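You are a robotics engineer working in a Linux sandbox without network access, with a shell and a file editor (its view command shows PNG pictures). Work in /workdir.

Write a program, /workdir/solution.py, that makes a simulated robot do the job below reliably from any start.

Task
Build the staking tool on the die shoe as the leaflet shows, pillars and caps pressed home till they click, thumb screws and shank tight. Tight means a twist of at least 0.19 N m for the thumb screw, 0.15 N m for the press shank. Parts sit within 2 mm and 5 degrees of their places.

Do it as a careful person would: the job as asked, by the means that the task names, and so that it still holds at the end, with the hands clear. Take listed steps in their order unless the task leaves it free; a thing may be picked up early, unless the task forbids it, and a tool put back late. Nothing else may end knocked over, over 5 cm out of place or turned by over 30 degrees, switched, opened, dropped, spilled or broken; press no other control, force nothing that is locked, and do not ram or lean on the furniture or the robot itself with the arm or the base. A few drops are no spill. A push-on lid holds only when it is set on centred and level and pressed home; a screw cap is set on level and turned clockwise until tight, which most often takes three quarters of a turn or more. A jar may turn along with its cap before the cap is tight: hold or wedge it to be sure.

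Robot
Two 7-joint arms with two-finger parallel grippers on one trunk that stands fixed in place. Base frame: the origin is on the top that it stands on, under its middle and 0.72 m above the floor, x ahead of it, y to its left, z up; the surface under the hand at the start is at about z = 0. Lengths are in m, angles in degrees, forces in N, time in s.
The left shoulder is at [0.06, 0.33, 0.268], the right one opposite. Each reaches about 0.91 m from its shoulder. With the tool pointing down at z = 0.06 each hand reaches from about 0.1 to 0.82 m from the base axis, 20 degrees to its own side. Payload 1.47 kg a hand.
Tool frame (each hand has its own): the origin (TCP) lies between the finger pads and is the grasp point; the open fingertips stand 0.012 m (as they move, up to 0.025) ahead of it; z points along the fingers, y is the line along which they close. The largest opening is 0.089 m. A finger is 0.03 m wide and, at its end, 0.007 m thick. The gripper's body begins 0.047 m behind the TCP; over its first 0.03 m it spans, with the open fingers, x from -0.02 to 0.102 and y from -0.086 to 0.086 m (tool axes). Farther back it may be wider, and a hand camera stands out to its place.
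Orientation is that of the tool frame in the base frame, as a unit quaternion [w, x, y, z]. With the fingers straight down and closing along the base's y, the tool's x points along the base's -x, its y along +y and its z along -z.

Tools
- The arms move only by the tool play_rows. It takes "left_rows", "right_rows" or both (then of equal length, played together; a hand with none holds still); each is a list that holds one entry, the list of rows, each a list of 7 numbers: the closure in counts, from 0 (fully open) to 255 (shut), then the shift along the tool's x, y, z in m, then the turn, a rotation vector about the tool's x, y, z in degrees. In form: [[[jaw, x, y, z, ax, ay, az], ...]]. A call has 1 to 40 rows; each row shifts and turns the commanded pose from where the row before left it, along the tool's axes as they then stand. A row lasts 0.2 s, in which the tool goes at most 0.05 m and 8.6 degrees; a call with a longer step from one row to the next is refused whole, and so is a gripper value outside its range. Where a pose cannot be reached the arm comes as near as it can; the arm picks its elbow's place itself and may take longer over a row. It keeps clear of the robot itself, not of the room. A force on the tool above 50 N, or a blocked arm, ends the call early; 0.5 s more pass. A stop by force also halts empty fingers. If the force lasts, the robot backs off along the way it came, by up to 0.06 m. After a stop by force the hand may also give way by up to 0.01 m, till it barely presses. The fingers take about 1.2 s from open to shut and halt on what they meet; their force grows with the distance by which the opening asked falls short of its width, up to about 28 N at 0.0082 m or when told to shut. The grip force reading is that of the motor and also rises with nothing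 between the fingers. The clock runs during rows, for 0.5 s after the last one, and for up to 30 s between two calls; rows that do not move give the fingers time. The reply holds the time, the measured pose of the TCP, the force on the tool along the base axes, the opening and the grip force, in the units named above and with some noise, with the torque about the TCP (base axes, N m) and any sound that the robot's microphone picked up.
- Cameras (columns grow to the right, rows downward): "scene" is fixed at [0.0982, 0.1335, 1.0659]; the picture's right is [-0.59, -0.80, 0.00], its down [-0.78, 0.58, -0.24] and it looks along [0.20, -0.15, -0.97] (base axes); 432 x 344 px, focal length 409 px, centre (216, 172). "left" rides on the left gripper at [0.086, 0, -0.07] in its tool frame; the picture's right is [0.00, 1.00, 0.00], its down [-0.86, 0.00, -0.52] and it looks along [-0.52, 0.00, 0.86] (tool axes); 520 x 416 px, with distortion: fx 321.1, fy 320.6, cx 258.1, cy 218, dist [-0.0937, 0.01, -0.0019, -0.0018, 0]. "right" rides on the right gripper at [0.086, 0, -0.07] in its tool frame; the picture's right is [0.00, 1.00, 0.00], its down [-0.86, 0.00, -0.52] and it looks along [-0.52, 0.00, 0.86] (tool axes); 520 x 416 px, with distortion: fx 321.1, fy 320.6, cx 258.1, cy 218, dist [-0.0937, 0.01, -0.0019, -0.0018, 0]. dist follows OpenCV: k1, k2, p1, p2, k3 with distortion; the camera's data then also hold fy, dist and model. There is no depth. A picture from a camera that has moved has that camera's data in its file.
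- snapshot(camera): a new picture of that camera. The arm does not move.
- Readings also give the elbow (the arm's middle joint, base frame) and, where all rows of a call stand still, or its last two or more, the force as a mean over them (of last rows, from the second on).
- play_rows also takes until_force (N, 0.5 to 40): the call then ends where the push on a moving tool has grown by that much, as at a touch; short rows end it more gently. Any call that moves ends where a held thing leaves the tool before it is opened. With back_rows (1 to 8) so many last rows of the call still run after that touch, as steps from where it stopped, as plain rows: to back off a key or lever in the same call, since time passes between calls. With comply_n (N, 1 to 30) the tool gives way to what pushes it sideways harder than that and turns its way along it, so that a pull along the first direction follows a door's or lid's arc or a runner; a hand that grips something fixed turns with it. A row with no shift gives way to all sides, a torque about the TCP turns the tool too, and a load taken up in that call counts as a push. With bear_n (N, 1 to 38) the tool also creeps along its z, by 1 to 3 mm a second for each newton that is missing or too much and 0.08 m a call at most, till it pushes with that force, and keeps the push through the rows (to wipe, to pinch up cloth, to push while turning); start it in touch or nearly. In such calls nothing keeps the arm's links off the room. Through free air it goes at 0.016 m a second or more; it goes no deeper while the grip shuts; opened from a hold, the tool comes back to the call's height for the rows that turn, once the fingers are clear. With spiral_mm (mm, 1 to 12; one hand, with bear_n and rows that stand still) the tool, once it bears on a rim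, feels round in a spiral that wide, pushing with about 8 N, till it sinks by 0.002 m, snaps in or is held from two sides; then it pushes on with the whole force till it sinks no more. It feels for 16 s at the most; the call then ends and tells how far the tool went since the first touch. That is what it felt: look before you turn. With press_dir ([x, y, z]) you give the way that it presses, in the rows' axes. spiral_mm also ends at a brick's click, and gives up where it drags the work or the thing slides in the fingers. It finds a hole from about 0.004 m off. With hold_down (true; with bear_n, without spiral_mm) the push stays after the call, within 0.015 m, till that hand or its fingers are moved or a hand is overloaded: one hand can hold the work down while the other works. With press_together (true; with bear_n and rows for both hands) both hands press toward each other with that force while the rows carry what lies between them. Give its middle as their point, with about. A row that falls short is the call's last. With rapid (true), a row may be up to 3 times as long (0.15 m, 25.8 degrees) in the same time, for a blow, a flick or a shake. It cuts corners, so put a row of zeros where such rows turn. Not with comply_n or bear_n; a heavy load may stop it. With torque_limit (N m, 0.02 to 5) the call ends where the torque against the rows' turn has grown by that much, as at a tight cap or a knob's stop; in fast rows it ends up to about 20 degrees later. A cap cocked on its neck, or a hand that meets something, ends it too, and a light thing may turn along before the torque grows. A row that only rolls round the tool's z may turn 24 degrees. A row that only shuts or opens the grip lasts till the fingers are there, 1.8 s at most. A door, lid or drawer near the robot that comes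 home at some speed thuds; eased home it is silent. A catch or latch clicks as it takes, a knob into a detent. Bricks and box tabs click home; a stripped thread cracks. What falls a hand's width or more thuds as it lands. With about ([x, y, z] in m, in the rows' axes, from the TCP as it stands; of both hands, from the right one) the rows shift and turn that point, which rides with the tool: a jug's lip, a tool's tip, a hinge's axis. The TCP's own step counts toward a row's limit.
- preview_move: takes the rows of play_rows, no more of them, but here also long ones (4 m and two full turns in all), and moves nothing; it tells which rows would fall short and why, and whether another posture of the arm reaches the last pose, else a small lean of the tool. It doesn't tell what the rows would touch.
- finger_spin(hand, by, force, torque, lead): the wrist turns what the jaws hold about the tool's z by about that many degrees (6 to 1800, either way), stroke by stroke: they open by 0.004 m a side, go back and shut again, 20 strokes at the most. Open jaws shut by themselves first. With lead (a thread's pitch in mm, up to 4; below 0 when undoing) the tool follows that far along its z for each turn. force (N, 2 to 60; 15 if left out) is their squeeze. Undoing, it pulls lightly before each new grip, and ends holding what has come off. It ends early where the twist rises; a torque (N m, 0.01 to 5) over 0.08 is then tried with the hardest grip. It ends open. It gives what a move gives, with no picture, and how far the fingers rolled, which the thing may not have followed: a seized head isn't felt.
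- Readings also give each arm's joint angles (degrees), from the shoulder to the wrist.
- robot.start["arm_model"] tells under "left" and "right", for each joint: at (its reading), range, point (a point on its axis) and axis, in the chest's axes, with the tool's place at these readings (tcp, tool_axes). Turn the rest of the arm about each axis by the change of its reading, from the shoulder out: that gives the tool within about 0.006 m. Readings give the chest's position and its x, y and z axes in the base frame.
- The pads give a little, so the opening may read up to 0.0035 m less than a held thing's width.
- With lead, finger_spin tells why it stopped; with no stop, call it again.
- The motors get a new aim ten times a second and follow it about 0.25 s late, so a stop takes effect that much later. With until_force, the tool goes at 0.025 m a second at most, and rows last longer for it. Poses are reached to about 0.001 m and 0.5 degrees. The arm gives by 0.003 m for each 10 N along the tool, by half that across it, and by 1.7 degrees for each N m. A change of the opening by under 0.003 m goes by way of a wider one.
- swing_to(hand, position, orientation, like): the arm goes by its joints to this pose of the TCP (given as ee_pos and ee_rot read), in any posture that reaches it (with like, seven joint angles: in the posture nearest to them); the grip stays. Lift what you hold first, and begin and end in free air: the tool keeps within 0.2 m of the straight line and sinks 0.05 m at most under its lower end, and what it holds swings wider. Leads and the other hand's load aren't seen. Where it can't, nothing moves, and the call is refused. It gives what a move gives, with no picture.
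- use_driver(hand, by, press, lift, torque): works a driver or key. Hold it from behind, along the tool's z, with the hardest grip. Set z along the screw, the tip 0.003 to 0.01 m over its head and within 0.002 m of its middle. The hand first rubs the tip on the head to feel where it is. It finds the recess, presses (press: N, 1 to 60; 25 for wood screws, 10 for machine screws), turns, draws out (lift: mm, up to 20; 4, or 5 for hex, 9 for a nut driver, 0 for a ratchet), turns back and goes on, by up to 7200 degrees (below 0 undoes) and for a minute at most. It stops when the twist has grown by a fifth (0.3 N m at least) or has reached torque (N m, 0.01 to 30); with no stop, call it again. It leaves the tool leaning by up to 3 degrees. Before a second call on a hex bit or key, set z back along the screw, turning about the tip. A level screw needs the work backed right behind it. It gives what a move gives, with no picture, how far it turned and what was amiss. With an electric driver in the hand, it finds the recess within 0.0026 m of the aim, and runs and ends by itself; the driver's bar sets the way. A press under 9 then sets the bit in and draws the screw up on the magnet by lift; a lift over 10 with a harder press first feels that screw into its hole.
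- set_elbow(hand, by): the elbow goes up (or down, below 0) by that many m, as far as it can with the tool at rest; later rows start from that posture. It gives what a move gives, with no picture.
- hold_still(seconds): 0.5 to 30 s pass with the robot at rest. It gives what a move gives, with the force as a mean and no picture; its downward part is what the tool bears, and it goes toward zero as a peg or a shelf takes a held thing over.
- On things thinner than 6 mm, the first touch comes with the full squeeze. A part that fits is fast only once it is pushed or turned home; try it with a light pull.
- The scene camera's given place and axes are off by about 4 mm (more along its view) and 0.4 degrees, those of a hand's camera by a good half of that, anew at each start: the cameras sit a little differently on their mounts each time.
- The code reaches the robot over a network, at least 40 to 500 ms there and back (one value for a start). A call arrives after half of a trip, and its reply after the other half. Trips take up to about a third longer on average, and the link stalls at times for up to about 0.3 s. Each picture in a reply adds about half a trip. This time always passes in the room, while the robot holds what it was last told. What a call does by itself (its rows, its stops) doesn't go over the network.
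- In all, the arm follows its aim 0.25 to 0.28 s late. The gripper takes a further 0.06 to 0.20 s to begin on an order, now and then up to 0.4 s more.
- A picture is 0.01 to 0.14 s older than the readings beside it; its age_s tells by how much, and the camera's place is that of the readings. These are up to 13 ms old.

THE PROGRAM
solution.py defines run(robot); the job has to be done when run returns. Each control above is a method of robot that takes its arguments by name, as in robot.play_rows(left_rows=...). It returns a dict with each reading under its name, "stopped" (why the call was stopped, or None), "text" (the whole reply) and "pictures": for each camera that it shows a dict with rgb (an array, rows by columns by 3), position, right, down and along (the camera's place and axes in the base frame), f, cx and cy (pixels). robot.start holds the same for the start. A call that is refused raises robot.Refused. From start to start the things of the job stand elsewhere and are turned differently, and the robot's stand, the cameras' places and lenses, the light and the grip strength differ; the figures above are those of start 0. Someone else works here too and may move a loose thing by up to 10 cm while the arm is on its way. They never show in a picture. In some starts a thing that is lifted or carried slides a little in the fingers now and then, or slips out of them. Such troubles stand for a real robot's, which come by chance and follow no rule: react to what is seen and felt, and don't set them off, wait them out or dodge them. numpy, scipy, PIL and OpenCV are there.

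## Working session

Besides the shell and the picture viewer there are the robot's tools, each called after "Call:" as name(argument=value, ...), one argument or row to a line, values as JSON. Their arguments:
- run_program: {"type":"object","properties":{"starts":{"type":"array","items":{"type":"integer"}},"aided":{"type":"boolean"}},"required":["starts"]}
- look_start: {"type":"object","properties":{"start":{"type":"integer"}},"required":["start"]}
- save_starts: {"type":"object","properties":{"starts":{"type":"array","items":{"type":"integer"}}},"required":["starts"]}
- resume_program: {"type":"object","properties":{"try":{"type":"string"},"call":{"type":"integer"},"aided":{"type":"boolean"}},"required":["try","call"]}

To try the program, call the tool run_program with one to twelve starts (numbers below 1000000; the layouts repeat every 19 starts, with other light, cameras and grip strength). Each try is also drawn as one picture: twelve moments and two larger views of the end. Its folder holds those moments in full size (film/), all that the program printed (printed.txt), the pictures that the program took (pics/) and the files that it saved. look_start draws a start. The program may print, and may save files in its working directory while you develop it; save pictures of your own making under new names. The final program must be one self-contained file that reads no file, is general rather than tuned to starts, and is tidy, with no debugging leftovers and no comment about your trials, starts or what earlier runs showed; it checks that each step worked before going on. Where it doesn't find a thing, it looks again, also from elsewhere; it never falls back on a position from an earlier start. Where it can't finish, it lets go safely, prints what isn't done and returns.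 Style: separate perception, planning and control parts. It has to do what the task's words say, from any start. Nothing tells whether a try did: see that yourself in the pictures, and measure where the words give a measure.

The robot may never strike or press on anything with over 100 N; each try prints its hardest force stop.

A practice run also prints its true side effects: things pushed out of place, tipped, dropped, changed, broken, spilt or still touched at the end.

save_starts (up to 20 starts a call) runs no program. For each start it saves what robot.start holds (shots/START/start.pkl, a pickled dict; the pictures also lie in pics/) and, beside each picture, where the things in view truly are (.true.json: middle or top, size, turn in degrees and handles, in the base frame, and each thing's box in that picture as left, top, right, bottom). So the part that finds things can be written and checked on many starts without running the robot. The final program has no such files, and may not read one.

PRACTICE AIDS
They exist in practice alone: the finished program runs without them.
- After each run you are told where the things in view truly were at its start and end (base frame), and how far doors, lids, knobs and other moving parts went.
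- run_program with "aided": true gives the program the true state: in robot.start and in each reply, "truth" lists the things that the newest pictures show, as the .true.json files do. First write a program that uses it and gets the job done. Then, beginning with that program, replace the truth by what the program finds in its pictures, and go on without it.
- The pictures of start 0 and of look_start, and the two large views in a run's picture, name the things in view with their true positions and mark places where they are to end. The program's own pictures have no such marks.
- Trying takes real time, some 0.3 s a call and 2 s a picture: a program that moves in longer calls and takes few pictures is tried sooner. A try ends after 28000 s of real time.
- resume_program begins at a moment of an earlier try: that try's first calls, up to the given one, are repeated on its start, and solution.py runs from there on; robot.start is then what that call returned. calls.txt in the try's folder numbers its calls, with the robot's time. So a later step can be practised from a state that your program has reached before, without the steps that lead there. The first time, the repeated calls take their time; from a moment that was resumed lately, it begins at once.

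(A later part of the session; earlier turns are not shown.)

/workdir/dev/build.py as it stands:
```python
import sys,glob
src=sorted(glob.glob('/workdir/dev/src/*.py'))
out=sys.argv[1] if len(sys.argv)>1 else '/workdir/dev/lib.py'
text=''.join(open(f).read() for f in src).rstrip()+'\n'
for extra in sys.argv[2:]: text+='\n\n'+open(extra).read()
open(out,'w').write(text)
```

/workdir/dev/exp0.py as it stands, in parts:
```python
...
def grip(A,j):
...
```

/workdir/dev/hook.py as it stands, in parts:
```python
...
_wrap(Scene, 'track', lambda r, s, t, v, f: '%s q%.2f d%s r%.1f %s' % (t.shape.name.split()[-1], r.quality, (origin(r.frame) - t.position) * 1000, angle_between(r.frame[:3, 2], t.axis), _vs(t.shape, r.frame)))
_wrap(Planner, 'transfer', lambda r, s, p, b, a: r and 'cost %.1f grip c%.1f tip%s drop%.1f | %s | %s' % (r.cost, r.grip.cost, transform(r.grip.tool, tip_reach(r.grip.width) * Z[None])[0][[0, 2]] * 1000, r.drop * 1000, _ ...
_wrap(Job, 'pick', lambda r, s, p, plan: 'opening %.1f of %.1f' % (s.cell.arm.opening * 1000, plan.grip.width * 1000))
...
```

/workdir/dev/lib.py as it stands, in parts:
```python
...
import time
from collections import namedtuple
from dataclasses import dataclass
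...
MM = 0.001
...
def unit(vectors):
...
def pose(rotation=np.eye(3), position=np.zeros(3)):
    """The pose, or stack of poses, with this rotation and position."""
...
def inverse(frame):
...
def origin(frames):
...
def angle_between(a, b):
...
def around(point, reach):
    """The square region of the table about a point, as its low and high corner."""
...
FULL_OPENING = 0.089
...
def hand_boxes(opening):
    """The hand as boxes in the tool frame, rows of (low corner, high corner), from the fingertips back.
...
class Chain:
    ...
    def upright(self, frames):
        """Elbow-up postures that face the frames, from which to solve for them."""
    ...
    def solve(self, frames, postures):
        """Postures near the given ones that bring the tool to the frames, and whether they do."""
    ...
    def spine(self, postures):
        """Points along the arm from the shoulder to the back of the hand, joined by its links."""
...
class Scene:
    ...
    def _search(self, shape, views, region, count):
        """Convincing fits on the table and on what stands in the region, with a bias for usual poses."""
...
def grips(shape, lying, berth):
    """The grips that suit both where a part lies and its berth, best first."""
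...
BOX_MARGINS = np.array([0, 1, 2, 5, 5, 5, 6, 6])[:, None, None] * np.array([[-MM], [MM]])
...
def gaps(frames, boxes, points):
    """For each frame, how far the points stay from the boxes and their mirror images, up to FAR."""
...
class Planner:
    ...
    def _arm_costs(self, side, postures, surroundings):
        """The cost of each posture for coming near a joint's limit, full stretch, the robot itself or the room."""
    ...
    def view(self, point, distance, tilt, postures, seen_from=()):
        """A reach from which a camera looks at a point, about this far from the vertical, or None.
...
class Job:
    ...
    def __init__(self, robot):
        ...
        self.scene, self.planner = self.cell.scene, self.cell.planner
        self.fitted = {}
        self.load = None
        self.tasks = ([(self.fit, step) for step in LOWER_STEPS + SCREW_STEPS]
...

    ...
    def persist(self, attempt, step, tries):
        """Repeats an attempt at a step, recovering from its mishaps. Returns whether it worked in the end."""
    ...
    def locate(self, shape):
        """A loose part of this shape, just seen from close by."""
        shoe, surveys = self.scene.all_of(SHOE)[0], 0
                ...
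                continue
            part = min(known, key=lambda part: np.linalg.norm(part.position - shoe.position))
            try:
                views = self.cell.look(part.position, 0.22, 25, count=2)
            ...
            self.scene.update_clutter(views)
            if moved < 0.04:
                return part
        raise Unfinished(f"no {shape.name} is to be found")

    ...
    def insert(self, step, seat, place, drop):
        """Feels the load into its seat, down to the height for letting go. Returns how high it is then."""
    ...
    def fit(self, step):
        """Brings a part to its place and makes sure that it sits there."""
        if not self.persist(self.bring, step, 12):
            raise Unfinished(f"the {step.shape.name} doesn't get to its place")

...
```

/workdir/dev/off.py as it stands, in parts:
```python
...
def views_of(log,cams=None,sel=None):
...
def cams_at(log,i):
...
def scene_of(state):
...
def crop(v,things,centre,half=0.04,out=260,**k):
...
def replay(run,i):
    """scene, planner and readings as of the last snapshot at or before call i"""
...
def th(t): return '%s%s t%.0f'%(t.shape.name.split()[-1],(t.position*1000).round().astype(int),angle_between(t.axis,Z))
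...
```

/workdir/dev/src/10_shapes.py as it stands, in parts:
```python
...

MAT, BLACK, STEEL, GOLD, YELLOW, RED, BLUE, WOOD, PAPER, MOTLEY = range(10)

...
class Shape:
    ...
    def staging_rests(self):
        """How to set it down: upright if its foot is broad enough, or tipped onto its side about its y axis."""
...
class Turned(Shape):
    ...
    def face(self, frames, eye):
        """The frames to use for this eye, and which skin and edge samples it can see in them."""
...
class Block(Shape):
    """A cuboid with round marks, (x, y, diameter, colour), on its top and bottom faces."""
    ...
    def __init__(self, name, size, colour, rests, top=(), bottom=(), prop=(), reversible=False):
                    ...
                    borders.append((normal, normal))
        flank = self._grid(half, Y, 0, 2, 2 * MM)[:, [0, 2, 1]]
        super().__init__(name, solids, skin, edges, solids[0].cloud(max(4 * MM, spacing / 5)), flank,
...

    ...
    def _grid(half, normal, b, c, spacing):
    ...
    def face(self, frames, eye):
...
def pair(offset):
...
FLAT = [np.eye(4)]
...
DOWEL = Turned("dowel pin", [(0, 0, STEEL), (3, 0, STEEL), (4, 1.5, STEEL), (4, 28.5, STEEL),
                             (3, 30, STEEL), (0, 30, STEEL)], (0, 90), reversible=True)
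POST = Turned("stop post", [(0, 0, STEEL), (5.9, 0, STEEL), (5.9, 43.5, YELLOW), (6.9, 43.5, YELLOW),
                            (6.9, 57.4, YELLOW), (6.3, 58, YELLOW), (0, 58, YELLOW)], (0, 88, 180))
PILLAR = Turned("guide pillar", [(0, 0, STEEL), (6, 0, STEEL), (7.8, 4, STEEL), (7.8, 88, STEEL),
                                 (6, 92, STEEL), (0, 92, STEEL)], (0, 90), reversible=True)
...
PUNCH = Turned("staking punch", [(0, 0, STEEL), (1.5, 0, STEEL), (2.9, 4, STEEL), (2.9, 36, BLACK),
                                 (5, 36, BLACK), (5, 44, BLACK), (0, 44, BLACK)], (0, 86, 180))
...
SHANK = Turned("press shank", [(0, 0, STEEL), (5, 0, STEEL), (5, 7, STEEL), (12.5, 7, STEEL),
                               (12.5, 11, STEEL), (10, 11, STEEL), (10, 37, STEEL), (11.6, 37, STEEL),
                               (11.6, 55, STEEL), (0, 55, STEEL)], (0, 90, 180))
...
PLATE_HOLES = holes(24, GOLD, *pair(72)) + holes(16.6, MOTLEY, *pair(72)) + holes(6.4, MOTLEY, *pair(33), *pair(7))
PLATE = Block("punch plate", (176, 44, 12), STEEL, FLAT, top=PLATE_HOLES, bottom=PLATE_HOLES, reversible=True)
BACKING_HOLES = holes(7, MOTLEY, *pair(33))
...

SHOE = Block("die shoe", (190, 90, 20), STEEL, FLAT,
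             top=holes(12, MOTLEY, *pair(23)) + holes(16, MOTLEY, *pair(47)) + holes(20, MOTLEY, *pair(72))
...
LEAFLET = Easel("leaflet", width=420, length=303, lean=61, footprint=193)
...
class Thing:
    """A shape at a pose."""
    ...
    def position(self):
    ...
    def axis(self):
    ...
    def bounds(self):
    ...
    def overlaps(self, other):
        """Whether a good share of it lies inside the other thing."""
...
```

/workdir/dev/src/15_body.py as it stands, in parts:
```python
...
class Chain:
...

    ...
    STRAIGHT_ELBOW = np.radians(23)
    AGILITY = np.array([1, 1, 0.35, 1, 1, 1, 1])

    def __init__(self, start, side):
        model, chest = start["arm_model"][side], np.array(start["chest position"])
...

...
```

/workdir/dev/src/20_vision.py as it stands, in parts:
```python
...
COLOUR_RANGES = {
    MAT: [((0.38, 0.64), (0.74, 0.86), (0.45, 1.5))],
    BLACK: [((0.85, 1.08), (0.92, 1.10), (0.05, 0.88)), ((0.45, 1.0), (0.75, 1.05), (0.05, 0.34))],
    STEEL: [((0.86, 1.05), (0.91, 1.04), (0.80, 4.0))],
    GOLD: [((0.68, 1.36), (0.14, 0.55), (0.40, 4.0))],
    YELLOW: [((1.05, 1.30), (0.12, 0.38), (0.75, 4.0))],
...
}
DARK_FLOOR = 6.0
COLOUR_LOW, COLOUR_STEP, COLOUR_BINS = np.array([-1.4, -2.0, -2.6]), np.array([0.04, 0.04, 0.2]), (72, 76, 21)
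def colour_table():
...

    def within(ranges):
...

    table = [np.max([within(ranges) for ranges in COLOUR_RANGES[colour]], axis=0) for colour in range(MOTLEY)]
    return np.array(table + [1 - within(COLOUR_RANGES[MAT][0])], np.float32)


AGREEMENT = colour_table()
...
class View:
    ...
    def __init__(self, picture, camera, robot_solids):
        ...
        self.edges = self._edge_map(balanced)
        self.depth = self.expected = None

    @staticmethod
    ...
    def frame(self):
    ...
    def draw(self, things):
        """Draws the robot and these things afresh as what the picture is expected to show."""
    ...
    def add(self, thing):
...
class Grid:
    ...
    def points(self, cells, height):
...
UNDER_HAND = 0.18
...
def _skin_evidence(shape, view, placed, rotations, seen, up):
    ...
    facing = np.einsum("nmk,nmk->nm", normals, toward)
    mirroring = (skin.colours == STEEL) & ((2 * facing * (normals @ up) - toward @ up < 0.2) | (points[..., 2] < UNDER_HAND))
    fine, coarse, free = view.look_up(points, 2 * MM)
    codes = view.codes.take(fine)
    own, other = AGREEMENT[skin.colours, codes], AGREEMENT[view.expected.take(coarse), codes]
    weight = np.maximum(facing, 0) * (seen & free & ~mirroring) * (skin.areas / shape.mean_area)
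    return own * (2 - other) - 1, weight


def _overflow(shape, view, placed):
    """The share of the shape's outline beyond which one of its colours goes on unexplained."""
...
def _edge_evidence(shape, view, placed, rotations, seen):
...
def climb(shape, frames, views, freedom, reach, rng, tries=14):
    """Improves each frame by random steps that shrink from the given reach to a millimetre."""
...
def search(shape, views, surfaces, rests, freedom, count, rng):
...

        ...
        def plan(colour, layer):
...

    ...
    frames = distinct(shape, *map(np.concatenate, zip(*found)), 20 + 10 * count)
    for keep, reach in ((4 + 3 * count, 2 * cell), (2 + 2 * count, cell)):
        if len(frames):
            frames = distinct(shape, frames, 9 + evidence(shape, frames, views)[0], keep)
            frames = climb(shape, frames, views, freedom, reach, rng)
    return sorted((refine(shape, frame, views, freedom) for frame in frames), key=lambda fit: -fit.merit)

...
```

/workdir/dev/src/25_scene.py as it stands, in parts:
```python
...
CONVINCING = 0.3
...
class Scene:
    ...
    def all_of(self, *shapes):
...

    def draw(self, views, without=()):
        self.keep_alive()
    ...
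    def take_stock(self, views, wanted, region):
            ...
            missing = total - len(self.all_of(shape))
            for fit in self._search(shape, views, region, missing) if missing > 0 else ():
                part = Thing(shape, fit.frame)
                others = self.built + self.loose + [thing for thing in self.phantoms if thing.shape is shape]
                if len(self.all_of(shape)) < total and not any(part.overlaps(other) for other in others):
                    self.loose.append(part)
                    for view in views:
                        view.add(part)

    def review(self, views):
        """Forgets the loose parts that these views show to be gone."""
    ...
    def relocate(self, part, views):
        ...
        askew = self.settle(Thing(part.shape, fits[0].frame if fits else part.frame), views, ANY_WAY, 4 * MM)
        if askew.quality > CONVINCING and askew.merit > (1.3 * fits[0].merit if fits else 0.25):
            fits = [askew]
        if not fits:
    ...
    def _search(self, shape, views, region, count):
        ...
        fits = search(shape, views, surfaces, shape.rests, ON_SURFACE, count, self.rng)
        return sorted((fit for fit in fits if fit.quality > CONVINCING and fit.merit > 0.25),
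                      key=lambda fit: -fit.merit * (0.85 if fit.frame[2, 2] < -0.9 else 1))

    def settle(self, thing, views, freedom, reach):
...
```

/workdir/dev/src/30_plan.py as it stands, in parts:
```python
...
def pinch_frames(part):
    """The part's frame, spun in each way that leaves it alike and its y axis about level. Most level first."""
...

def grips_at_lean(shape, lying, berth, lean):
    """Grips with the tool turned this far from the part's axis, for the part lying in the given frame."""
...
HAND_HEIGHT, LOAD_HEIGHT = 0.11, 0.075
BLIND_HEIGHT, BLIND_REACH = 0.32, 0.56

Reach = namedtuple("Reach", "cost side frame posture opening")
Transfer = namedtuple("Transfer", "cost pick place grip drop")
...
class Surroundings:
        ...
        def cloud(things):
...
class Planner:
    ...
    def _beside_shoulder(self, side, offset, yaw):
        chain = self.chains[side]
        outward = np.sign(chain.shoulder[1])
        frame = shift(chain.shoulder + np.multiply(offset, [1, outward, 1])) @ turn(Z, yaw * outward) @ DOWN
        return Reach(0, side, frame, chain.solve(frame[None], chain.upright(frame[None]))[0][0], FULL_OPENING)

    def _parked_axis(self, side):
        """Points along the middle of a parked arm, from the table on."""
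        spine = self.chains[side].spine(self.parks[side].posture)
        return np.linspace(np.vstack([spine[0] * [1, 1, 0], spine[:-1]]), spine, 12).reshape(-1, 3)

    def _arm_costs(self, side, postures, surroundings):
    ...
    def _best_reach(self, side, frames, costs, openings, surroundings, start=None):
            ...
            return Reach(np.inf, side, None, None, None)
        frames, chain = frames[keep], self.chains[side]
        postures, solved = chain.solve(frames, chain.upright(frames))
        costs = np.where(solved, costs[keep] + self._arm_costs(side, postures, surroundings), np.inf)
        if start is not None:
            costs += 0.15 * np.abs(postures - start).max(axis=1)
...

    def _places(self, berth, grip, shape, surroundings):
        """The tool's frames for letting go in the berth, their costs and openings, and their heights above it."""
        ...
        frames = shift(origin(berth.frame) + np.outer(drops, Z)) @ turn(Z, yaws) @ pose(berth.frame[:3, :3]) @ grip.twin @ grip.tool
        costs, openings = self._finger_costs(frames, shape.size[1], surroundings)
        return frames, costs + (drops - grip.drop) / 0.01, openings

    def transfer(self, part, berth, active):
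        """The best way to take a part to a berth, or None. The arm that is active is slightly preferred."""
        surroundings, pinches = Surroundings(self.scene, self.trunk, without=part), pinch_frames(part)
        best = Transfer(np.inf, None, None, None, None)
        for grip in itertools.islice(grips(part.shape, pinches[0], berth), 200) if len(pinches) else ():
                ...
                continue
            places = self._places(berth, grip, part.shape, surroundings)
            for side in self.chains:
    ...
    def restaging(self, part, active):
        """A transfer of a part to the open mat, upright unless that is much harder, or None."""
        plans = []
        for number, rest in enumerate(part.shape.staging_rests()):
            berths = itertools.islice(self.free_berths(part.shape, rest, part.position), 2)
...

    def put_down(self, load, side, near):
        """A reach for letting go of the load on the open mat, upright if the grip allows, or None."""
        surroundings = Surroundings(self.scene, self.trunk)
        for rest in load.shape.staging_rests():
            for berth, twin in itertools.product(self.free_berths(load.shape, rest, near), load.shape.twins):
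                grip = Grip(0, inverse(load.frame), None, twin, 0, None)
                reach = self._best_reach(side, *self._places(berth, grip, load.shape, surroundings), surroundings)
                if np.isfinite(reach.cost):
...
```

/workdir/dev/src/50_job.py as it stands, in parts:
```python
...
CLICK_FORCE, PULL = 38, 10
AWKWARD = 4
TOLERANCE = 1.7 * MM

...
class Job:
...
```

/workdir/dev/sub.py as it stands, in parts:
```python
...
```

```bash
cd /workdir; sed -n 104,166p dev/src/20_vision.py; grep -h "left the tool\|hand is empty" runs/01[0-4]_*/out.txt | sort | uniq -c
```

```text
    @property
    def frame(self):
        return shift(self.camera.bias) @ self.nominal @ self.camera.mount

    @staticmethod
    def pixels(points):
        """Where points given in the camera's frame appear."""
        return FOCAL * points[..., :2] / np.maximum(points[..., 2:], 0.01) + PRINCIPAL

    def project(self, points):
        local = transform(inverse(self.frame), points)
        return self.pixels(local), local[..., 2]

    def look_up(self, points, tolerance):
        """Pixel indices of points in the camera's frame, and whether nothing known hides them."""
        spots = self.pixels(points) + 0.5
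        columns = np.clip(spots[..., 0], 0, WIDTH - 1).astype(np.intp)
        rows = np.clip(spots[..., 1], 0, HEIGHT - 1).astype(np.intp)
        coarse = (rows >> 1) * (WIDTH // 2) + (columns >> 1)
        free = (points[..., 2] < self.depth.take(coarse) + tolerance) & (points[..., 2] > 0.03)
        return rows * WIDTH + columns, coarse, free

    def draw(self, things):
        """Draws the robot and these things afresh as what the picture is expected to show."""
        self.depth = np.full(self.camera.blind.shape, 9, np.float32)
        self.expected = np.full(self.camera.blind.shape, MAT, np.uint8)
        for solid in self.robot_solids:
            self._draw_solid(solid, np.eye(4))
        self.depth = cv2.erode(self.depth, np.ones((3, 3), np.uint8))
        self.expected[self.depth < 9] = MOTLEY
        self.depth[self.camera.blind] = -1
        self.depth[[0, -1]] = self.depth[:, [0, -1]] = -1
        for thing in things:
            self.add(thing)

    def add(self, thing):
        for solid in thing.shape.solids:
            self._draw_solid(solid, thing.frame)

    def _draw_solid(self, solid, frame):
        placed = inverse(self.frame) @ frame
        corners = transform(placed, solid.corners)
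        if corners[:, 2].max() < 0.02:
            return
        spots = np.clip(self.pixels(corners) / 2, 0, [WIDTH // 2, HEIGHT // 2])
        (left, top), (right, bottom) = spots.min(axis=0).astype(int), np.ceil(spots.max(axis=0)).astype(int)
        if left == right or top == bottom:
            return
        window = np.s_[top:bottom + 1, left:right + 1]
        normals = solid.planes[:, :3] @ placed[:3, :3].T
        gaps = (normals @ origin(placed) - solid.planes[:, 3]).astype(np.float32)
        slopes = np.tensordot(normals.astype(np.float32), self.RAYS[window], (1, 2))
        crossings = gaps[:, None, None] / np.where(slopes == 0, np.float32(1e-9), slopes)
        enter = np.where(slopes < 0, crossings, -9).max(axis=0)
        leave = np.where(slopes >= 0, crossings, 9).min(axis=0)
        hit = (enter > 0.02) & (enter < leave) & (enter < self.depth[window])
        self.depth[window][hit], self.expected[window][hit] = enter[hit], solid.colour

    def unexplained(self, colour):
        """Half-size map of how much better a colour suits each pixel than what is expected there."""
        codes = self.codes[::2, ::2]
        return (AGREEMENT[colour].take(codes) - AGREEMENT[self.expected, codes]) * (self.depth > 0)

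      1 Trouble with the backing plate: stopped in row 1 (left hand): the held thing left the tool; the commanded pose is now the measured one
      1 Trouble with the backing plate: stopped in row 5 (right hand): the held thing left the tool; the commanded pose is now the measured one
      1 Trouble with the die spring: stopped (right hand): the held thing left the tool; the commanded pose is now the measured one
      1 Trouble with the guide pillar: stopped in row 11 (left hand): the held thing left the tool; the commanded pose is now the measured one
      1 Trouble with the press shank: stopped (left hand): the held thing left the tool; the commanded pose is now the measured one
      1 Trouble with the thumb screw: stopped in row 5 (right hand): the held thing left the tool; the commanded pose is now the measured one
      1 Trouble with the thumb screw: stopped in row 6 (right hand): the held thing left the tool; the commanded pose is now the measured one
```

```bash
cd /workdir; for f in runs/01[0-4]_*/out.txt; do grep -B2 -A4 "left the tool" $f | grep -v "settle" | sed -E 's/ +/ /g; s/ q\[[^]]*\]//g' | cut -c1-130 | grep "Trouble\|take_stock\|heard\|pick open\|track" | sed "s#^#${f:5:11} #"; done | head -40
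```

```text
013_start0/ [666 1242s c213] pick opening 23.9 of 24.0
013_start0/ Trouble with the thumb screw: stopped in row 6 (right hand): the held thing left the tool; the commanded pose is now the measured 
013_start0/ [679 1267s c221] take_stock 3 views: screw[460 127 20] t0 screw[233 118 9] t72
013_start0/ [829 1732s c245] pick opening 23.4 of 24.0
013_start0/ [830 1734s c245] heard thud
013_start0/ Trouble with the press shank: stopped (left hand): the held thing left the tool; the commanded pose is now the measured one
013_start0/ [843 1758s c250] take_stock 3 views: shank[198 -68 28] t0
013_start5/ [579 1044s c219] pick opening 44.1 of 44.0
013_start5/ Trouble with the backing plate: stopped in row 5 (right hand): the held thing left the tool; the commanded pose is now the measure
013_start5/ [592 1066s c224] take_stock 3 views: plate[134 128 8] t0
014_start0/ [482 945s c189] pick opening 44.0 of 44.0
014_start0/ Trouble with the backing plate: stopped in row 1 (left hand): the held thing left the tool; the commanded pose is now the measured
014_start0/ Trouble with the backing plate: it met something on its way down
014_start0/ [499 979s c195] take_stock 3 views: plate[ 279 -350 8] t0
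014_start10 Trouble with the guide pillar: stopped in row 11 (left hand): the held thing left the tool; the commanded pose is now the measured
014_start10 [267 554s c137] take_stock 3 views: pillar[373 335 50] t0 pillar[373 285 46] t0
014_start10 [385 811s c209] pick opening 24.7 of 25.4
014_start10 Trouble with the die spring: stopped (right hand): the held thing left the tool; the commanded pose is now the measured one
014_start10 [400 842s c215] take_stock 3 views: spring[198 -66 13] t90
014_start10 [612 1272s c271] pick opening 24.1 of 23.2
014_start10 Trouble with the thumb screw: stopped in row 5 (right hand): the held thing left the tool; the commanded pose is now the measured 
014_start10 [625 1300s c279] take_stock 3 views: screw[119 4 20] t0 screw[257 124 20] t180
```

```bash
cd /workdir; export OMP_NUM_THREADS=1 OPENBLAS_NUM_THREADS=1; cat > tmp/b6.py <<'E'
import sys; sys.path.insert(0,'/workdir/dev')
from off import *
log=load('runs/014_start4')
vs,_=views_of(log,cams_at(log,558),[540,547,549,556,558])
sc=scene_of(vs[-1].state); ims=[]
for v in vs:
    g=np.log(cv2.GaussianBlur(v.image[...,1].astype(np.float32),(0,0),.8)+6)
    r=cv2.morphologyEx(g,cv2.MORPH_GRADIENT,np.ones((5,5),np.uint8))
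    ims.append(crop(v,[],np.array([.268,.09,.08]),.07,270)); 
    im=v.image; v.image=np.dstack([(r>.12)*255,(r>.2)*255,(r>.35)*255]).astype(np.uint8); ims.append(crop(v,[],np.array([.268,.09,.08]),.07,270))
save('tmp/b1.png',grid(ims[::2]+ims[1::2],5))
E
python tmp/b6.py
```

```text
(no output)
```

View /workdir/tmp/b1.png

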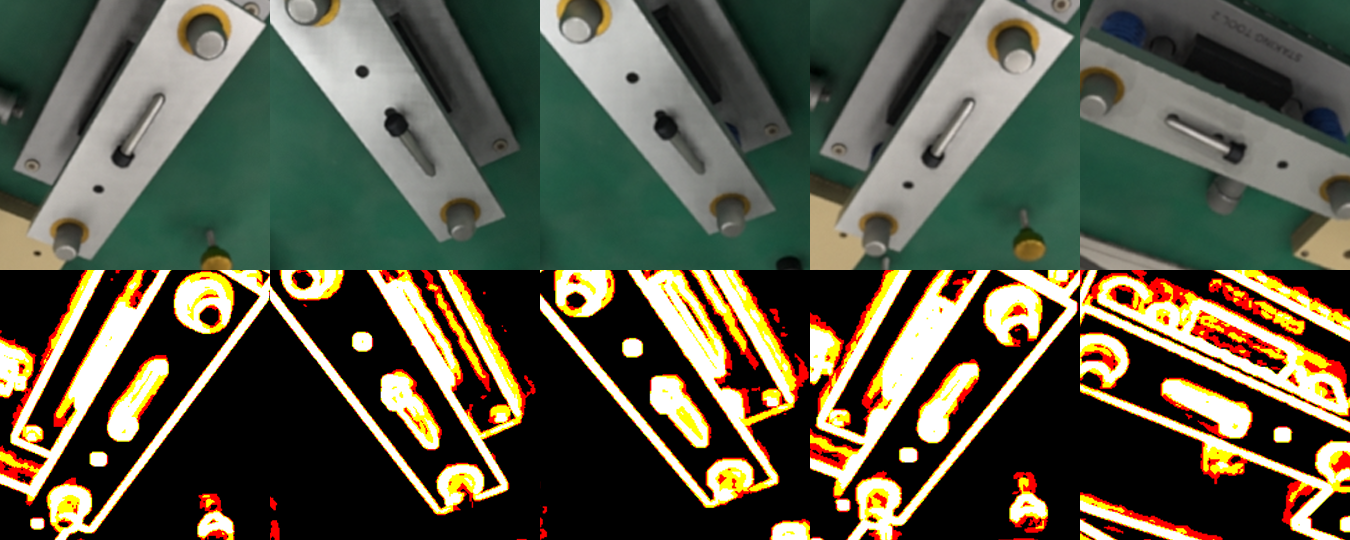

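```bash
cd /workdir; export OMP_NUM_THREADS=1 OPENBLAS_NUM_THREADS=1; cp -r dev/src tmp/src_before_ctx6; python - <<'E'
import sys; sys.path.insert(0,'dev')
from sub import *
sub('10_shapes.py','MAT, BLACK, STEEL, GOLD, YELLOW, RED, BLUE, WOOD, PAPER, MOTLEY = range(10)','MAT, BLACK, STEEL, FLAT_STEEL, GOLD, YELLOW, RED, BLUE, WOOD, PAPER, MOTLEY, UNKNOWN = range(12)')
sub('10_shapes.py','(176, 44, 12), STEEL,','(176, 44, 12), FLAT_STEEL,')
sub('10_shapes.py','(190, 90, 20), STEEL,','(190, 90, 20), FLAT_STEEL,')
sub('20_vision.py','''DARK_FLOOR = 6.0''','''COLOUR_RANGES[FLAT_STEEL] = COLOUR_RANGES[STEEL]
DARK_FLOOR = 6.0''')
sub('20_vision.py','[1 - within(COLOUR_RANGES[MAT][0])]','[1 - table[MAT], 0 * table[MAT]]')
sub('20_vision.py','''        self.depth = self.expected = None
''','''        contrast = cv2.morphologyEx(np.log(balanced[..., 1] + DARK_FLOOR), cv2.MORPH_GRADIENT, np.ones((5, 5)))
        self.rough = contrast[::2, ::2] > 0.25
        self.depth = self.expected = None
''')
sub('20_vision.py','''        """Draws the robot and these things afresh as what the picture is expected to show."""''','''        """Draws the robot and these things afresh as what the picture is expected to show.

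        Flat steel is even in tone, so it explains nothing where the picture is rough.
        """''')
sub('20_vision.py','''            self.add(thing)

''','''            self.add(thing)
        even = cv2.erode(np.uint8(self.expected == FLAT_STEEL), np.ones((5, 5))) > 0
        self.expected[even & self.rough] = UNKNOWN

''')
sub('20_vision.py','''    mirroring = (skin.colours == STEEL) & ((2 * facing * (normals @ up) - toward @ up < 0.2) | (points[..., 2] < UNDER_HAND))
''','''    mirrors_table = 2 * facing * (normals @ up) - toward @ up < 0.2
    mirroring = np.isin(skin.colours, (STEEL, FLAT_STEEL)) & (mirrors_table | (points[..., 2] < UNDER_HAND))
''')
E
python dev/build.py; python tmp/b5.py; cat > tmp/b7.py <<'E'
# false alarms on the assembly
import sys; sys.path.insert(0,'/workdir/dev')
from off import *
for run in sys.argv[1:]:
    log=load('runs/'+run)
    snaps=[i for i,(n,k,r) in enumerate(log) if n=='snapshot' and 'state' in r]
    sh=[f for n,f,k in log[snaps[-1]][2]['state']['things'] if n=='die shoe'][0]
    def near(i):
        p=list(log[i][2]['pictures'].values())[0]; d=origin(sh)-p['position']
        return .17<np.linalg.norm(d)<.36 and angle_between(d,np.array(p['along']))<35 and i>100
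    groups={}
    for i in snaps:
        if near(i): groups.setdefault(sum(k=='built' for n,f,k in log[i][2]['state']['things']),[]).append(i)
    for nb,g in groups.items():
        if len(g)<2: continue
        vs,_=views_of(log,cams_at(log,g[-1]),g[-2:]); sc=scene_of(vs[-1].state); sc.draw(vs); out=[]
        for S in (DOWEL,PUNCH,PILLAR,SHANK,POST):
            fs=sc._search(S,vs,around(origin(sh),.11),1)
            out+=['%s m%.2f q%.2f'%(th(Thing(S,f.frame)),f.merit,f.quality) for f in fs if not any(Thing(S,f.frame).overlaps(o) for o in sc.built+sc.loose)][:1]
        print(run,nb,out)
E
python tmp/b7.py 014_start0 014_start1 014_start2
```

```text
true [269.1   84.43  83.6 ] [-0.03  1.    0.07] (np.float64(-0.24912784406700647), np.float64(0.02060719937581716))
[281.83 121.53 102.4 ] [0. 0. 1.] (np.float64(-0.27081330126165754), np.float64(-0.045600337030883065))
[288.49 117.48  84.55] [ 0.02 -1.    0.07] (np.float64(-0.4595324704007326), np.float64(-0.10059510765137979))
[251.88  96.93  84.55] [0.97 0.25 0.07] (np.float64(-0.496055397428532), np.float64(-0.10124709112535962))
[288.44 134.33  84.55] [0.01 1.   0.07] (np.float64(-0.5790740159041325), np.float64(-0.17198393326062125))
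[]
true [269.03  83.96  83.6 ] [-0.03  1.    0.07] (np.float64(-0.08527072198276003), np.float64(0.11698468139664546))
[267.76  83.46  84.55] [0.07 0.99 0.07] (np.float64(0.1800675411232851), np.float64(0.20442149884409072))
[270.41 102.13 102.4 ] [ 0. -0. -1.] (np.float64(-0.6706747252373153), np.float64(-0.13179604375005682))
[283.14 110.98  84.55] [-0.83 -0.55  0.07] (np.float64(-0.7488090395677252), np.float64(-0.11241876595146179))
[251.17  96.11  84.55] [0.95 0.29 0.07] (np.float64(-0.8504029099949952), np.float64(-0.1365518430478268))
[]
014_start0 1 []
014_start0 2 []
014_start0 3 []
014_start0 4 []
014_start0 5 []
014_start0 6 []
014_start0 7 []
014_start0 8 []
014_start0 9 ['pin[368 -98   4] t90 m0.28 q0.55']
014_start0 10 ['pillar[283 -27  28] t90 m0.26 q0.61']
014_start0 12 []
014_start0 13 ['pillar[345 -56  12] t90 m0.25 q0.49']
014_start0 14 []
014_start0 15 []
014_start0 16 []
014_start0 17 []
014_start1 4 []
014_start1 5 []
014_start1 6 ['pillar[288 207  28] t90 m0.26 q0.39']
014_start1 7 []
014_start1 8 []
014_start1 9 []
014_start1 10 []
014_start1 11 ['punch[311 198 102] t0 m0.27 q0.50']
014_start1 12 ['pillar[283 138  28] t90 m0.34 q0.46']
014_start1 13 []
014_start1 14 ['pillar[353 176  12] t90 m0.27 q0.45']
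014_start1 15 []
014_start1 16 []
014_start1 17 []
014_start2 2 []
014_start2 3 []
014_start2 4 []
014_start2 5 []
014_start2 6 ['pillar[282  64  12] t90 m0.30 q0.51']
014_start2 7 []
014_start2 8 []
014_start2 9 []
014_start2 10 ['punch[375  80   4] t86 m0.44 q0.57']
```

```bash
cd /workdir; export OMP_NUM_THREADS=1 OPENBLAS_NUM_THREADS=1; python - <<'E'
import sys; sys.path.insert(0,'dev')
from sub import *
sub('20_vision.py','''    codes = view.codes.take(fine)
    own = np.max([AGREEMENT[colour].take(codes) for colour in shape.colours], axis=0)
    strange = np.maximum(own - AGREEMENT[view.expected.take(coarse), codes], 0) * free
''','''    codes, expected = view.codes.take(fine), view.expected.take(coarse)
    own = np.max([AGREEMENT[colour].take(codes) for colour in shape.colours], axis=0)
    strange = np.maximum(own - AGREEMENT[expected, codes], 0) * (free & (expected != UNKNOWN))
''')
E
python dev/build.py; cat >> tmp/b5.py <<'E'
    import lib
    for v in vs:
        cam=inverse(v.frame); spun,ss,es=PUNCH.face(best.frame[None],origin(v.frame)); pl=(cam@spun).astype(np.float32); rot=np.swapaxes(pl[:,:3,:3],1,2)
        g,w=lib._skin_evidence(PUNCH,v,pl,rot,ss,cam[:3,2]); blk=PUNCH.skin.colours==BLACK
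        ge,we=lib._edge_evidence(PUNCH,v,pl,rot,es)
        print('  black %.2f/%.2f steel %.2f/%.2f edge %.2f/%.2f overflow %.2f'%((g*w)[0,blk].sum(),w[0,blk].sum(),(g*w)[0,~blk].sum(),w[0,~blk].sum(),(ge*we).sum(),we.sum(),lib._overflow(PUNCH,v,pl)[0]))
E
python tmp/b5.py
```

```text
true [269.1   84.43  83.6 ] [-0.03  1.    0.07] (np.float64(0.4540167360588023), np.float64(0.3650685975581019))
[274.25  81.92  84.55] [0.28 0.96 0.07] (np.float64(-0.14626644687505647), np.float64(0.0679760836944551))
[268.58 100.78 102.4 ] [ 0.  0. -1.] (np.float64(-0.20195124727375116), np.float64(0.010179879543757459))
[279.58 115.84  84.55] [-0.59 -0.81  0.07] (np.float64(-0.2635152105665963), np.float64(0.01004625735463524))
[259.98 115.67  84.55] [ 0.53 -0.85  0.07] (np.float64(-0.3152231543594476), np.float64(-0.01922395164274599))
[]
  black 0.14/0.30 steel 0.16/0.43 edge 0.53/1.30 overflow 0.00
  black 0.24/0.36 steel 0.01/0.35 edge 0.41/1.15 overflow 0.00
true [269.05  83.74  83.6 ] [-0.02  1.    0.07] (np.float64(0.6911210685569564), np.float64(0.37264649986765785))
[267.89  83.3   84.55] [0.07 1.   0.07] (np.float64(0.7648390453174064), np.float64(0.3971967998615063))
[269.29 102.41 102.4 ] [ 0.  0. -1.] (np.float64(-0.40223301978491444), np.float64(-0.021450025390613033))
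[260.06 116.92  84.55] [ 0.51 -0.85  0.07] (np.float64(-0.40622747738871834), np.float64(0.007441780753025654))
[275.32  91.12  84.55] [-0.18 -0.98  0.07] (np.float64(-0.48769144020375976), np.float64(-0.019616965479075394))
[(array([269.18,  83.35,  84.55]), (np.float64(0.7020777129144534), np.float64(0.37632902624763437)))]
  black 0.23/0.37 steel 0.10/0.32 edge 0.56/1.14 overflow 0.00
  black 0.12/0.29 steel 0.15/0.40 edge 0.56/1.30 overflow 0.00
  black 0.22/0.30 steel 0.20/0.45 edge 0.12/1.30 overflow 0.00
```

```bash
cd /workdir; export OMP_NUM_THREADS=1 OPENBLAS_NUM_THREADS=1; python - <<'E'
import sys; sys.path.insert(0,'dev')
from sub import *
sub('20_vision.py','''    for keep, reach in ((4 + 3 * count, 2 * cell), (2 + 2 * count, cell)):''','''    for keep, reach, tries in ((4 + 3 * count, 2 * cell, 14), (2 + 2 * count, 2 * cell, 40), (2 + count, cell, 40)):''')
sub('20_vision.py','frames = climb(shape, frames, views, freedom, reach, rng)\n    return sorted','frames = climb(shape, frames, views, freedom, reach, rng, tries)\n    return sorted')
# phantoms
cut('25_scene.py','''            for fit in self._search(shape, views, region, missing)''','''    def review''','''            for fit in self._search(shape, views, region, missing) if missing > 0 else ():
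                part = Thing(shape, fit.frame)
                if len(self.all_of(shape)) < total and not any(part.overlaps(other) for other in self.loose):
                    self.loose.append(part)
                    for view in views:
                        view.add(part)

''')
sub('25_scene.py','''        if askew.quality > CONVINCING and askew.merit > (1.3 * fits[0].merit if fits else 0.25):
''','''        if self._credible(part.shape, askew) and askew.merit > (1.3 * fits[0].merit if fits else 0):
''')
sub('25_scene.py','''        return sorted((fit for fit in fits if fit.quality > CONVINCING and fit.merit > 0.25),
                      key=lambda fit: -fit.merit * (0.85 if fit.frame[2, 2] < -0.9 else 1))
''','''        return sorted((fit for fit in fits if self._credible(shape, fit)),
                      key=lambda fit: -fit.merit * (0.85 if fit.frame[2, 2] < -0.9 else 1))

    def _credible(self, shape, fit):
        """Whether a fit is good, and puts a loose part where one can be."""
        taken = self.built + self.all_of(LEAFLET) + [thing for thing in self.phantoms if thing.shape is shape]
        return fit.quality > CONVINCING and fit.merit > 0.25 and not any(map(Thing(shape, fit.frame).overlaps, taken))
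''')
sub('25_scene.py','''    def draw(self, views, without=()):''','''    def dismiss(self, part):
        """Gives up a loose part as a mistake, which is not to be made again."""
        self.loose.remove(part)
        self.phantoms.append(part)

    def draw(self, views, without=()):''')
# endwise
sub('30_plan.py','''def grips_at_lean(''','''def endwise(part):
    """A bar that stands in for a lying part that can be pinched from end to end, or None."""
    along, points = unit(part.axis * [1, 1, 0]), part.cloud()
    stations, floor = (points - part.position) @ along, points[:, 2].min()
    if isinstance(part.shape, Block) or abs(part.axis[2]) > 0.5 or np.ptp(stations) > FULL_OPENING - 15 * MM:
        return None
    ends = np.array([stations.min(), stations.max()])
    height = min(points[np.abs(stations - end) < 2 * MM, 2].max() for end in ends) - floor
    middle = part.position * [1, 1, 0] + ends.mean() * along + (floor + height / 2) * Z
    bar = Block(part.shape.name, np.array([height, np.ptp(ends), height]) / MM, MOTLEY, FLAT)
    return Thing(bar, pose(np.column_stack([np.cross(along, Z), along, Z]), middle))


def grips_at_lean(''')
sub('30_plan.py','''    def _places(self, berth, grip, shape, surroundings):''','''    def _places(self, berth, grip, width, surroundings):''')
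sub('30_plan.py','''self._finger_costs(frames, shape.size[1], surroundings)''','''self._finger_costs(frames, width, surroundings)''')
sub('30_plan.py','''self._places(berth, grip, part.shape, surroundings)''','''self._places(berth, grip, part.shape.size[1], surroundings)''')
sub('30_plan.py','''        surroundings = Surroundings(self.scene, self.trunk)
        for rest in load.shape.staging_rests():''','''        surroundings, width = Surroundings(self.scene, self.trunk), np.ptp(load.bounds()[:, 1])
        for rest in load.shape.staging_rests():''')
sub('30_plan.py','''self._places(berth, grip, load.shape, surroundings)''','''self._places(berth, grip, width, surroundings)''')
sub('30_plan.py','''    def transfer(self, part, berth, active):
        """The best way to take a part to a berth, or None. The arm that is active is slightly preferred."""
        surroundings, pinches = Surroundings(self.scene, self.trunk, without=part), pinch_frames(part)
''','''    def transfer(self, part, berth, active, stands_for=None):
        """The best way to take a part to a berth, or None. The arm that is active is slightly preferred."""
        surroundings, pinches = Surroundings(self.scene, self.trunk, without=stands_for or part), pinch_frames(part)
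''')
cut('30_plan.py','''        plans = []
        for number, rest''','''    def put_down''','''        def to_mat(held, rest):
            berths = itertools.islice(self.free_berths(held.shape, rest, part.position), 2)
            return next(filter(None, (self.transfer(held, berth, active, part) for berth in berths)), None)

        plans = [to_mat(part, rest) for rest in part.shape.staging_rests()]
        bar = endwise(part) if all(plan is None or plan.pick.cost > AWKWARD for plan in plans) else None
        if bar and (plan := to_mat(bar, np.eye(4))):
            plans.append(plan._replace(grip=plan.grip._replace(tool=inverse(pinch_frames(part)[0]) @ plan.pick.frame)))
        ranked = [(plan.cost + 6 * number, plan) for number, plan in enumerate(plans) if plan]
        return min(ranked, key=lambda pair: pair[0])[1] if ranked else None

''')
sub('30_plan.py','BLIND_HEIGHT, BLIND_REACH = 0.32, 0.56\n','BLIND_HEIGHT, BLIND_REACH = 0.32, 0.56\nAWKWARD = 4\n')
sub('50_job.py','AWKWARD = 4\n','')
E
sed -i 's/lambda r, s, p, b, a: r and/lambda r, s, p, b, a, *x: r and/' dev/hook.py
python dev/build.py; python tmp/b5.py | grep -v black; cat > tmp/b8.py <<'E'
import sys; sys.path.insert(0,'/workdir/tmp')
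from a14 import *
go('014_start12',520,PUNCH,LOWER_STEPS[11],(.153,.324))
E
python tmp/b8.py
```

```text
true [269.1   84.43  83.6 ] [-0.03  1.    0.07] (np.float64(0.4540167360588023), np.float64(0.3650685975581019))
[269.3   83.19  84.55] [-0.02  1.    0.07] (np.float64(0.6992123609841616), np.float64(0.4853494947369474))
[278.49 116.69  84.55] [-0.53 -0.85  0.07] (np.float64(-0.17933349742357463), np.float64(0.05042829404047509))
[260.08 116.    84.55] [ 0.52 -0.85  0.07] (np.float64(-0.23030579150913152), np.float64(0.024296307074173396))
[]
true [269.05  83.74  83.6 ] [-0.02  1.    0.07] (np.float64(0.6911210685569564), np.float64(0.37264649986765785))
[269.28  83.67  84.55] [-0.02  1.    0.07] (np.float64(0.731354086589002), np.float64(0.38595741904196246))
[275.21  92.23  84.55] [-0.21 -0.98  0.07] (np.float64(-0.46347320546341014), np.float64(-0.011499672442261459))
[261.54 117.44  84.55] [ 0.39 -0.92  0.07] (np.float64(-0.4859105336326129), np.float64(-0.020805830340875672))
[(array([269.34,  83.59,  84.55]), (np.float64(0.7299599232100105), np.float64(0.38549284322315497)))]
014_start12 punch[153 324   4] t86
  D None
  R None 16s
```

```bash
cd /workdir; export OMP_NUM_THREADS=1 OPENBLAS_NUM_THREADS=1; cat > tmp/b4.py <<'E'
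import sys; sys.path.insert(0,'/workdir/dev')
from off import *
log,sc,P,last=replay('014_start12',520)
part=min([t for t in sc.loose if t.shape is PUNCH],key=lambda t:np.linalg.norm(t.position[:2]-(.153,.324)))
bar=endwise(part); print(bar.shape.size*1000,bar.position*1000,bar.shape.flank*1000)
S=Surroundings(sc,P.trunk,without=part); pin=pinch_frames(bar)
berth=next(P.free_berths(bar.shape,np.eye(4),part.position))
n=0; gs=list(grips(bar.shape,pin[0],berth)); print(len(gs),sorted({round(angle_between(g.tool[:3,2],-Z)) for g in gs}))
for g in gs:
    picks=pin@g.tool; c,o=P._finger_costs(picks,bar.shape.size[1],S)
    for k in np.flatnonzero(np.isfinite(c)):
        f=picks[k]
        out=[]
        for side in P.chains:
            ch=P.chains[side]; q,ok=ch.solve(f[None],ch.upright(f[None])); out.append((side[0],bool(ok[0]),np.degrees(q[0]).round().astype(int).tolist(),float(P._arm_costs(side,q,S)[0].round(1))))
        n+=1
        if n<14: print('%.1f'%g.cost,'%.1f'%c[k],origin(f)*1000,'z',f[:3,2],'x',f[:3,0],out)
print(n)
E
python tmp/b4.py
```

```text
[ 5.  44.4  5. ] [152.85 324.46   2.47] [[-1.24 -1.24 22.16]
 [-1.24  1.24 22.16]
 [ 1.24 -1.24 22.16]
 [ 1.24  1.24 22.16]]
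13 [0, 15, 30, 75]
0
```

```bash
cd /workdir; export OMP_NUM_THREADS=1 OPENBLAS_NUM_THREADS=1; python - <<'E'
import sys; sys.path.insert(0,'dev')
from sub import *
sub('10_shapes.py','self._grid(half, Y, 0, 2, 2 * MM)','self._grid(half, Y, 0, 2, min(2 * MM, half[2] / 3))')
E
python dev/build.py; sed -i 's/,bar.shape.flank\*1000//' tmp/b4.py; python tmp/b4.py; python tmp/b8.py
```

```text
[ 5.  44.4  5. ] [152.85 324.46   2.47]
27 [0, 15, 30, 45, 60, 75, 90]
8.2 1.0 [163.55 320.36  25.26] z [-0.81  0.31 -0.5 ] x [-0.47  0.18  0.87] [('l', True, [15, 16, 0, 152, -5, 71, 179], inf), ('r', True, [62, 61, 4, 71, 61, 72, -129], inf)]
1
014_start12 punch[153 324   4] t86
  D None
  R None 16s
```

```bash
cd /workdir; export OMP_NUM_THREADS=1 OPENBLAS_NUM_THREADS=1; cat >> tmp/b4.py <<'E'
ch=P.chains['left']; print(np.degrees(ch.limits).T)
q=np.radians([[15,16,0,152,-5,71,179]]); sp=ch.spine(q); print(sp*1000)
pts=np.linspace(sp[:,:-1],sp[:,1:],7)[:,:,1:]; d,i=S.tree.query(pts); print((d.min(axis=0)-ch.LINK_RADII[1:])*1000, S.tree.data[i[d.argmin(axis=0)[0],0,range(3)]]*1000, (pts[...,2].min(axis=0)-ch.LINK_RADII[1:])*1000)
for g in gs:
    l=round(angle_between(g.tool[:3,2],-Z))
    if l in(30,45):
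        picks=pin@g.tool
        for f in picks:
            if f[0,2]<0:
                B=hand_boxes(.0444+.004)+BOX_MARGINS
                print(l,'%.1f'%g.cost,origin(f)*1000,f[2,0].round(1),[round(gaps(f[None],b[None],S.firm)[0]*1000) for b in B])
E
python tmp/b4.py
```

```text
[ 5.  44.4  5. ] [152.85 324.46   2.47]
27 [0, 15, 30, 45, 60, 75, 90]
8.2 1.0 [163.55 320.36  25.26] z [-0.81  0.31 -0.5 ] x [-0.47  0.18  0.87] [('l', True, [15, 16, 0, 152, -5, 71, 179], inf), ('r', True, [62, 61, 4, 71, 61, 72, -129], inf)]
1
[[-175. -116. -175.   -3. -175.  -95. -175.]
 [ 175.  118.  175.  181.  175.  178.  175.]]
[[[ 60.1  329.9  268.  ]
  [186.93 295.9  535.22]
  [328.87 257.87 216.31]
  [376.63 241.72 158.  ]
  [296.3  271.76 106.58]]]
[[79.35 73.44 36.61]] [[126.18 317.11 318.  ]
 [289.88 187.69  80.2 ]
 [294.51 270.31  20.  ]] [[146.31 103.    56.58]]
30 5.6 [153.75 324.11  28.15] -0.5 [0, 2, 10, 12, 15, 15, -3, 30]
30 5.6 [153.75 324.11  28.15] 0.5 [0, 2, 10, 12, 5, 13, -19, -15]
30 6.0 [156.03 323.25  28.36] -0.5 [2, 4, 12, 14, 17, 17, -3, 30]
30 6.0 [156.03 323.25  28.36] 0.5 [2, 4, 12, 14, 7, 15, -21, -13]
45 7.1 [160.46 321.55  27.59] -0.7 [2, 8, 18, 15, 6, 18, -22, -3]
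45 7.1 [160.46 321.55  27.59] 0.7 [2, 8, 18, 15, 16, 19, -10, 12]
```

```bash
cd /workdir; export OMP_NUM_THREADS=1 OPENBLAS_NUM_THREADS=1; python - <<'E'
import sys; sys.path.insert(0,'dev')
from sub import *
cut('30_plan.py','''        frames, chain = frames[keep], self.chains[side]''','''        if start is not None:''','''        chain = self.chains[side]
        postures, solved = chain.solve(frames[keep], chain.upright(frames[keep]))
        strains = np.where(solved, self._arm_costs(side, postures, surroundings), np.inf)
        if solved.any() and (costs[keep] + strains).min() > costs.min() + 2:
            again = np.flatnonzero(solved)[:12].repeat(2)
            swung, solved = chain.solve(frames[keep[again]], postures[again] + np.resize(chain.ELBOW_SWINGS, (len(again), 7)))
            keep, postures = np.r_[keep, keep[again]], np.r_[postures, swung]
            strains = np.r_[strains, np.where(solved, self._arm_costs(side, swung, surroundings) + 0.5, np.inf)]
        frames, costs = frames[keep], costs[keep] + strains
''')
sub('15_body.py','''    AGILITY = np.array([1, 1, 0.35, 1, 1, 1, 1])
''','''    AGILITY = np.array([1, 1, 0.35, 1, 1, 1, 1])
    ELBOW_SWINGS = np.outer([-0.6, 0.6], [-1, 0, 1, 0, 0, 0, 0])
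''')
E
python dev/build.py; python tmp/b8.py; python tmp/a14.py a
```

```text
014_start12 punch[153 324   4] t86
  D cost 12.8 grip c8.2 tip[ 8.2 10.3] w10 drop18.7 | l c3.7 lean56 op24 q[ -85   10   34  161   13   64 -170] | l c1.0 lean30 op24 q[ 37   4   0 132  12  73  16]
  R cost 11.7 grip c7.0 tip[ 8.2 10.3] w10 drop1.8 | l c3.7 lean56 op24 q[ -85   10   34  161   13   64 -170] | l c1.0 lean56 op24 q[  -1   18    1  145   78   58 -160] 13s
014_start2 punch[128 250   4] t86
  D cost 9.0 grip c6.6 tip[ 2.3 10.6] w10 drop20.0 | r c0.7 lean26 op24 q[ 72  37   2 103  36  45  67] | r c1.5 lean60 op24 q[ 84  19  -1 127 -66  69 144]
  R cost 5.7 grip c4.4 tip[2.7 8.5] w10 drop1.7 | r c0.8 lean26 op24 q[ 72  37   2 103  36  45  67] | r c0.3 lean26 op24 q[ 31  27   2 118  40  41  60] 8s
014_start12 punch[153 324   4] t86
  D cost 12.8 grip c8.2 tip[ 8.2 10.3] w10 drop18.7 | l c3.7 lean56 op24 q[ -85   10   34  161   13   64 -170] | l c1.0 lean30 op24 q[ 37   4   0 132  12  73  16]
  R cost 11.7 grip c7.0 tip[ 8.2 10.3] w10 drop1.8 | l c3.7 lean56 op24 q[ -85   10   34  161   13   64 -170] | l c1.0 lean56 op24 q[  -1   18    1  145   78   58 -160] 12s
014_start4 punch[358 189   4] t86
  D cost 11.8 grip c6.7 tip[-1.6 14.1] w10 drop20.0 | r c3.2 lean11 op14 q[55 44  1 87 12 54 58] | r c1.7 lean75 op24 q[ 96  25  -1 129 -79  78 154]
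  R cost 4.2 grip c3.3 tip[ -0.2 -10.4] w6 drop2.1 | l c0.8 lean11 op18 q[ 24   4   0 149   5  37  11] | l c0.1 lean11 op24 q[ 39  19   0 127  -2  45  -5] 5s
```

```bash
cd /workdir; export OMP_NUM_THREADS=1 OPENBLAS_NUM_THREADS=1; python - <<'E'
import sys; sys.path.insert(0,'dev')
from sub import *
sub('00_head.py','from collections import namedtuple','from collections import Counter, namedtuple')
sub('50_job.py','''        self.fitted = {}
''','''        self.fitted, self.visits = {}, Counter()
''')
sub('50_job.py','''        """A loose part of this shape, just seen from close by."""''','''        """A loose part of this shape, just seen from close by. One that eludes the hand is taken for a mistake."""''')
sub('50_job.py','''            part = min(known, key=lambda part: np.linalg.norm(part.position - shoe.position))
''','''            part = min(known, key=lambda part: self.visits[part] + np.linalg.norm(part.position - shoe.position))
            if self.visits[part] == 4:
                self.scene.dismiss(part)
                continue
''')
sub('50_job.py','''            if moved < 0.04:
''','''            if moved < 0.04:
                self.visits[part] += 1
''')
sub('50_job.py','self.persist(self.bring, step, 12)','self.persist(self.bring, step, 16)')
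E
python dev/build.py; python dev/build.py solution.py dev/hook.py; python -m pyflakes dev/lib.py 2>&1 | head
```

```text
python3.13: No module named pyflakes
```

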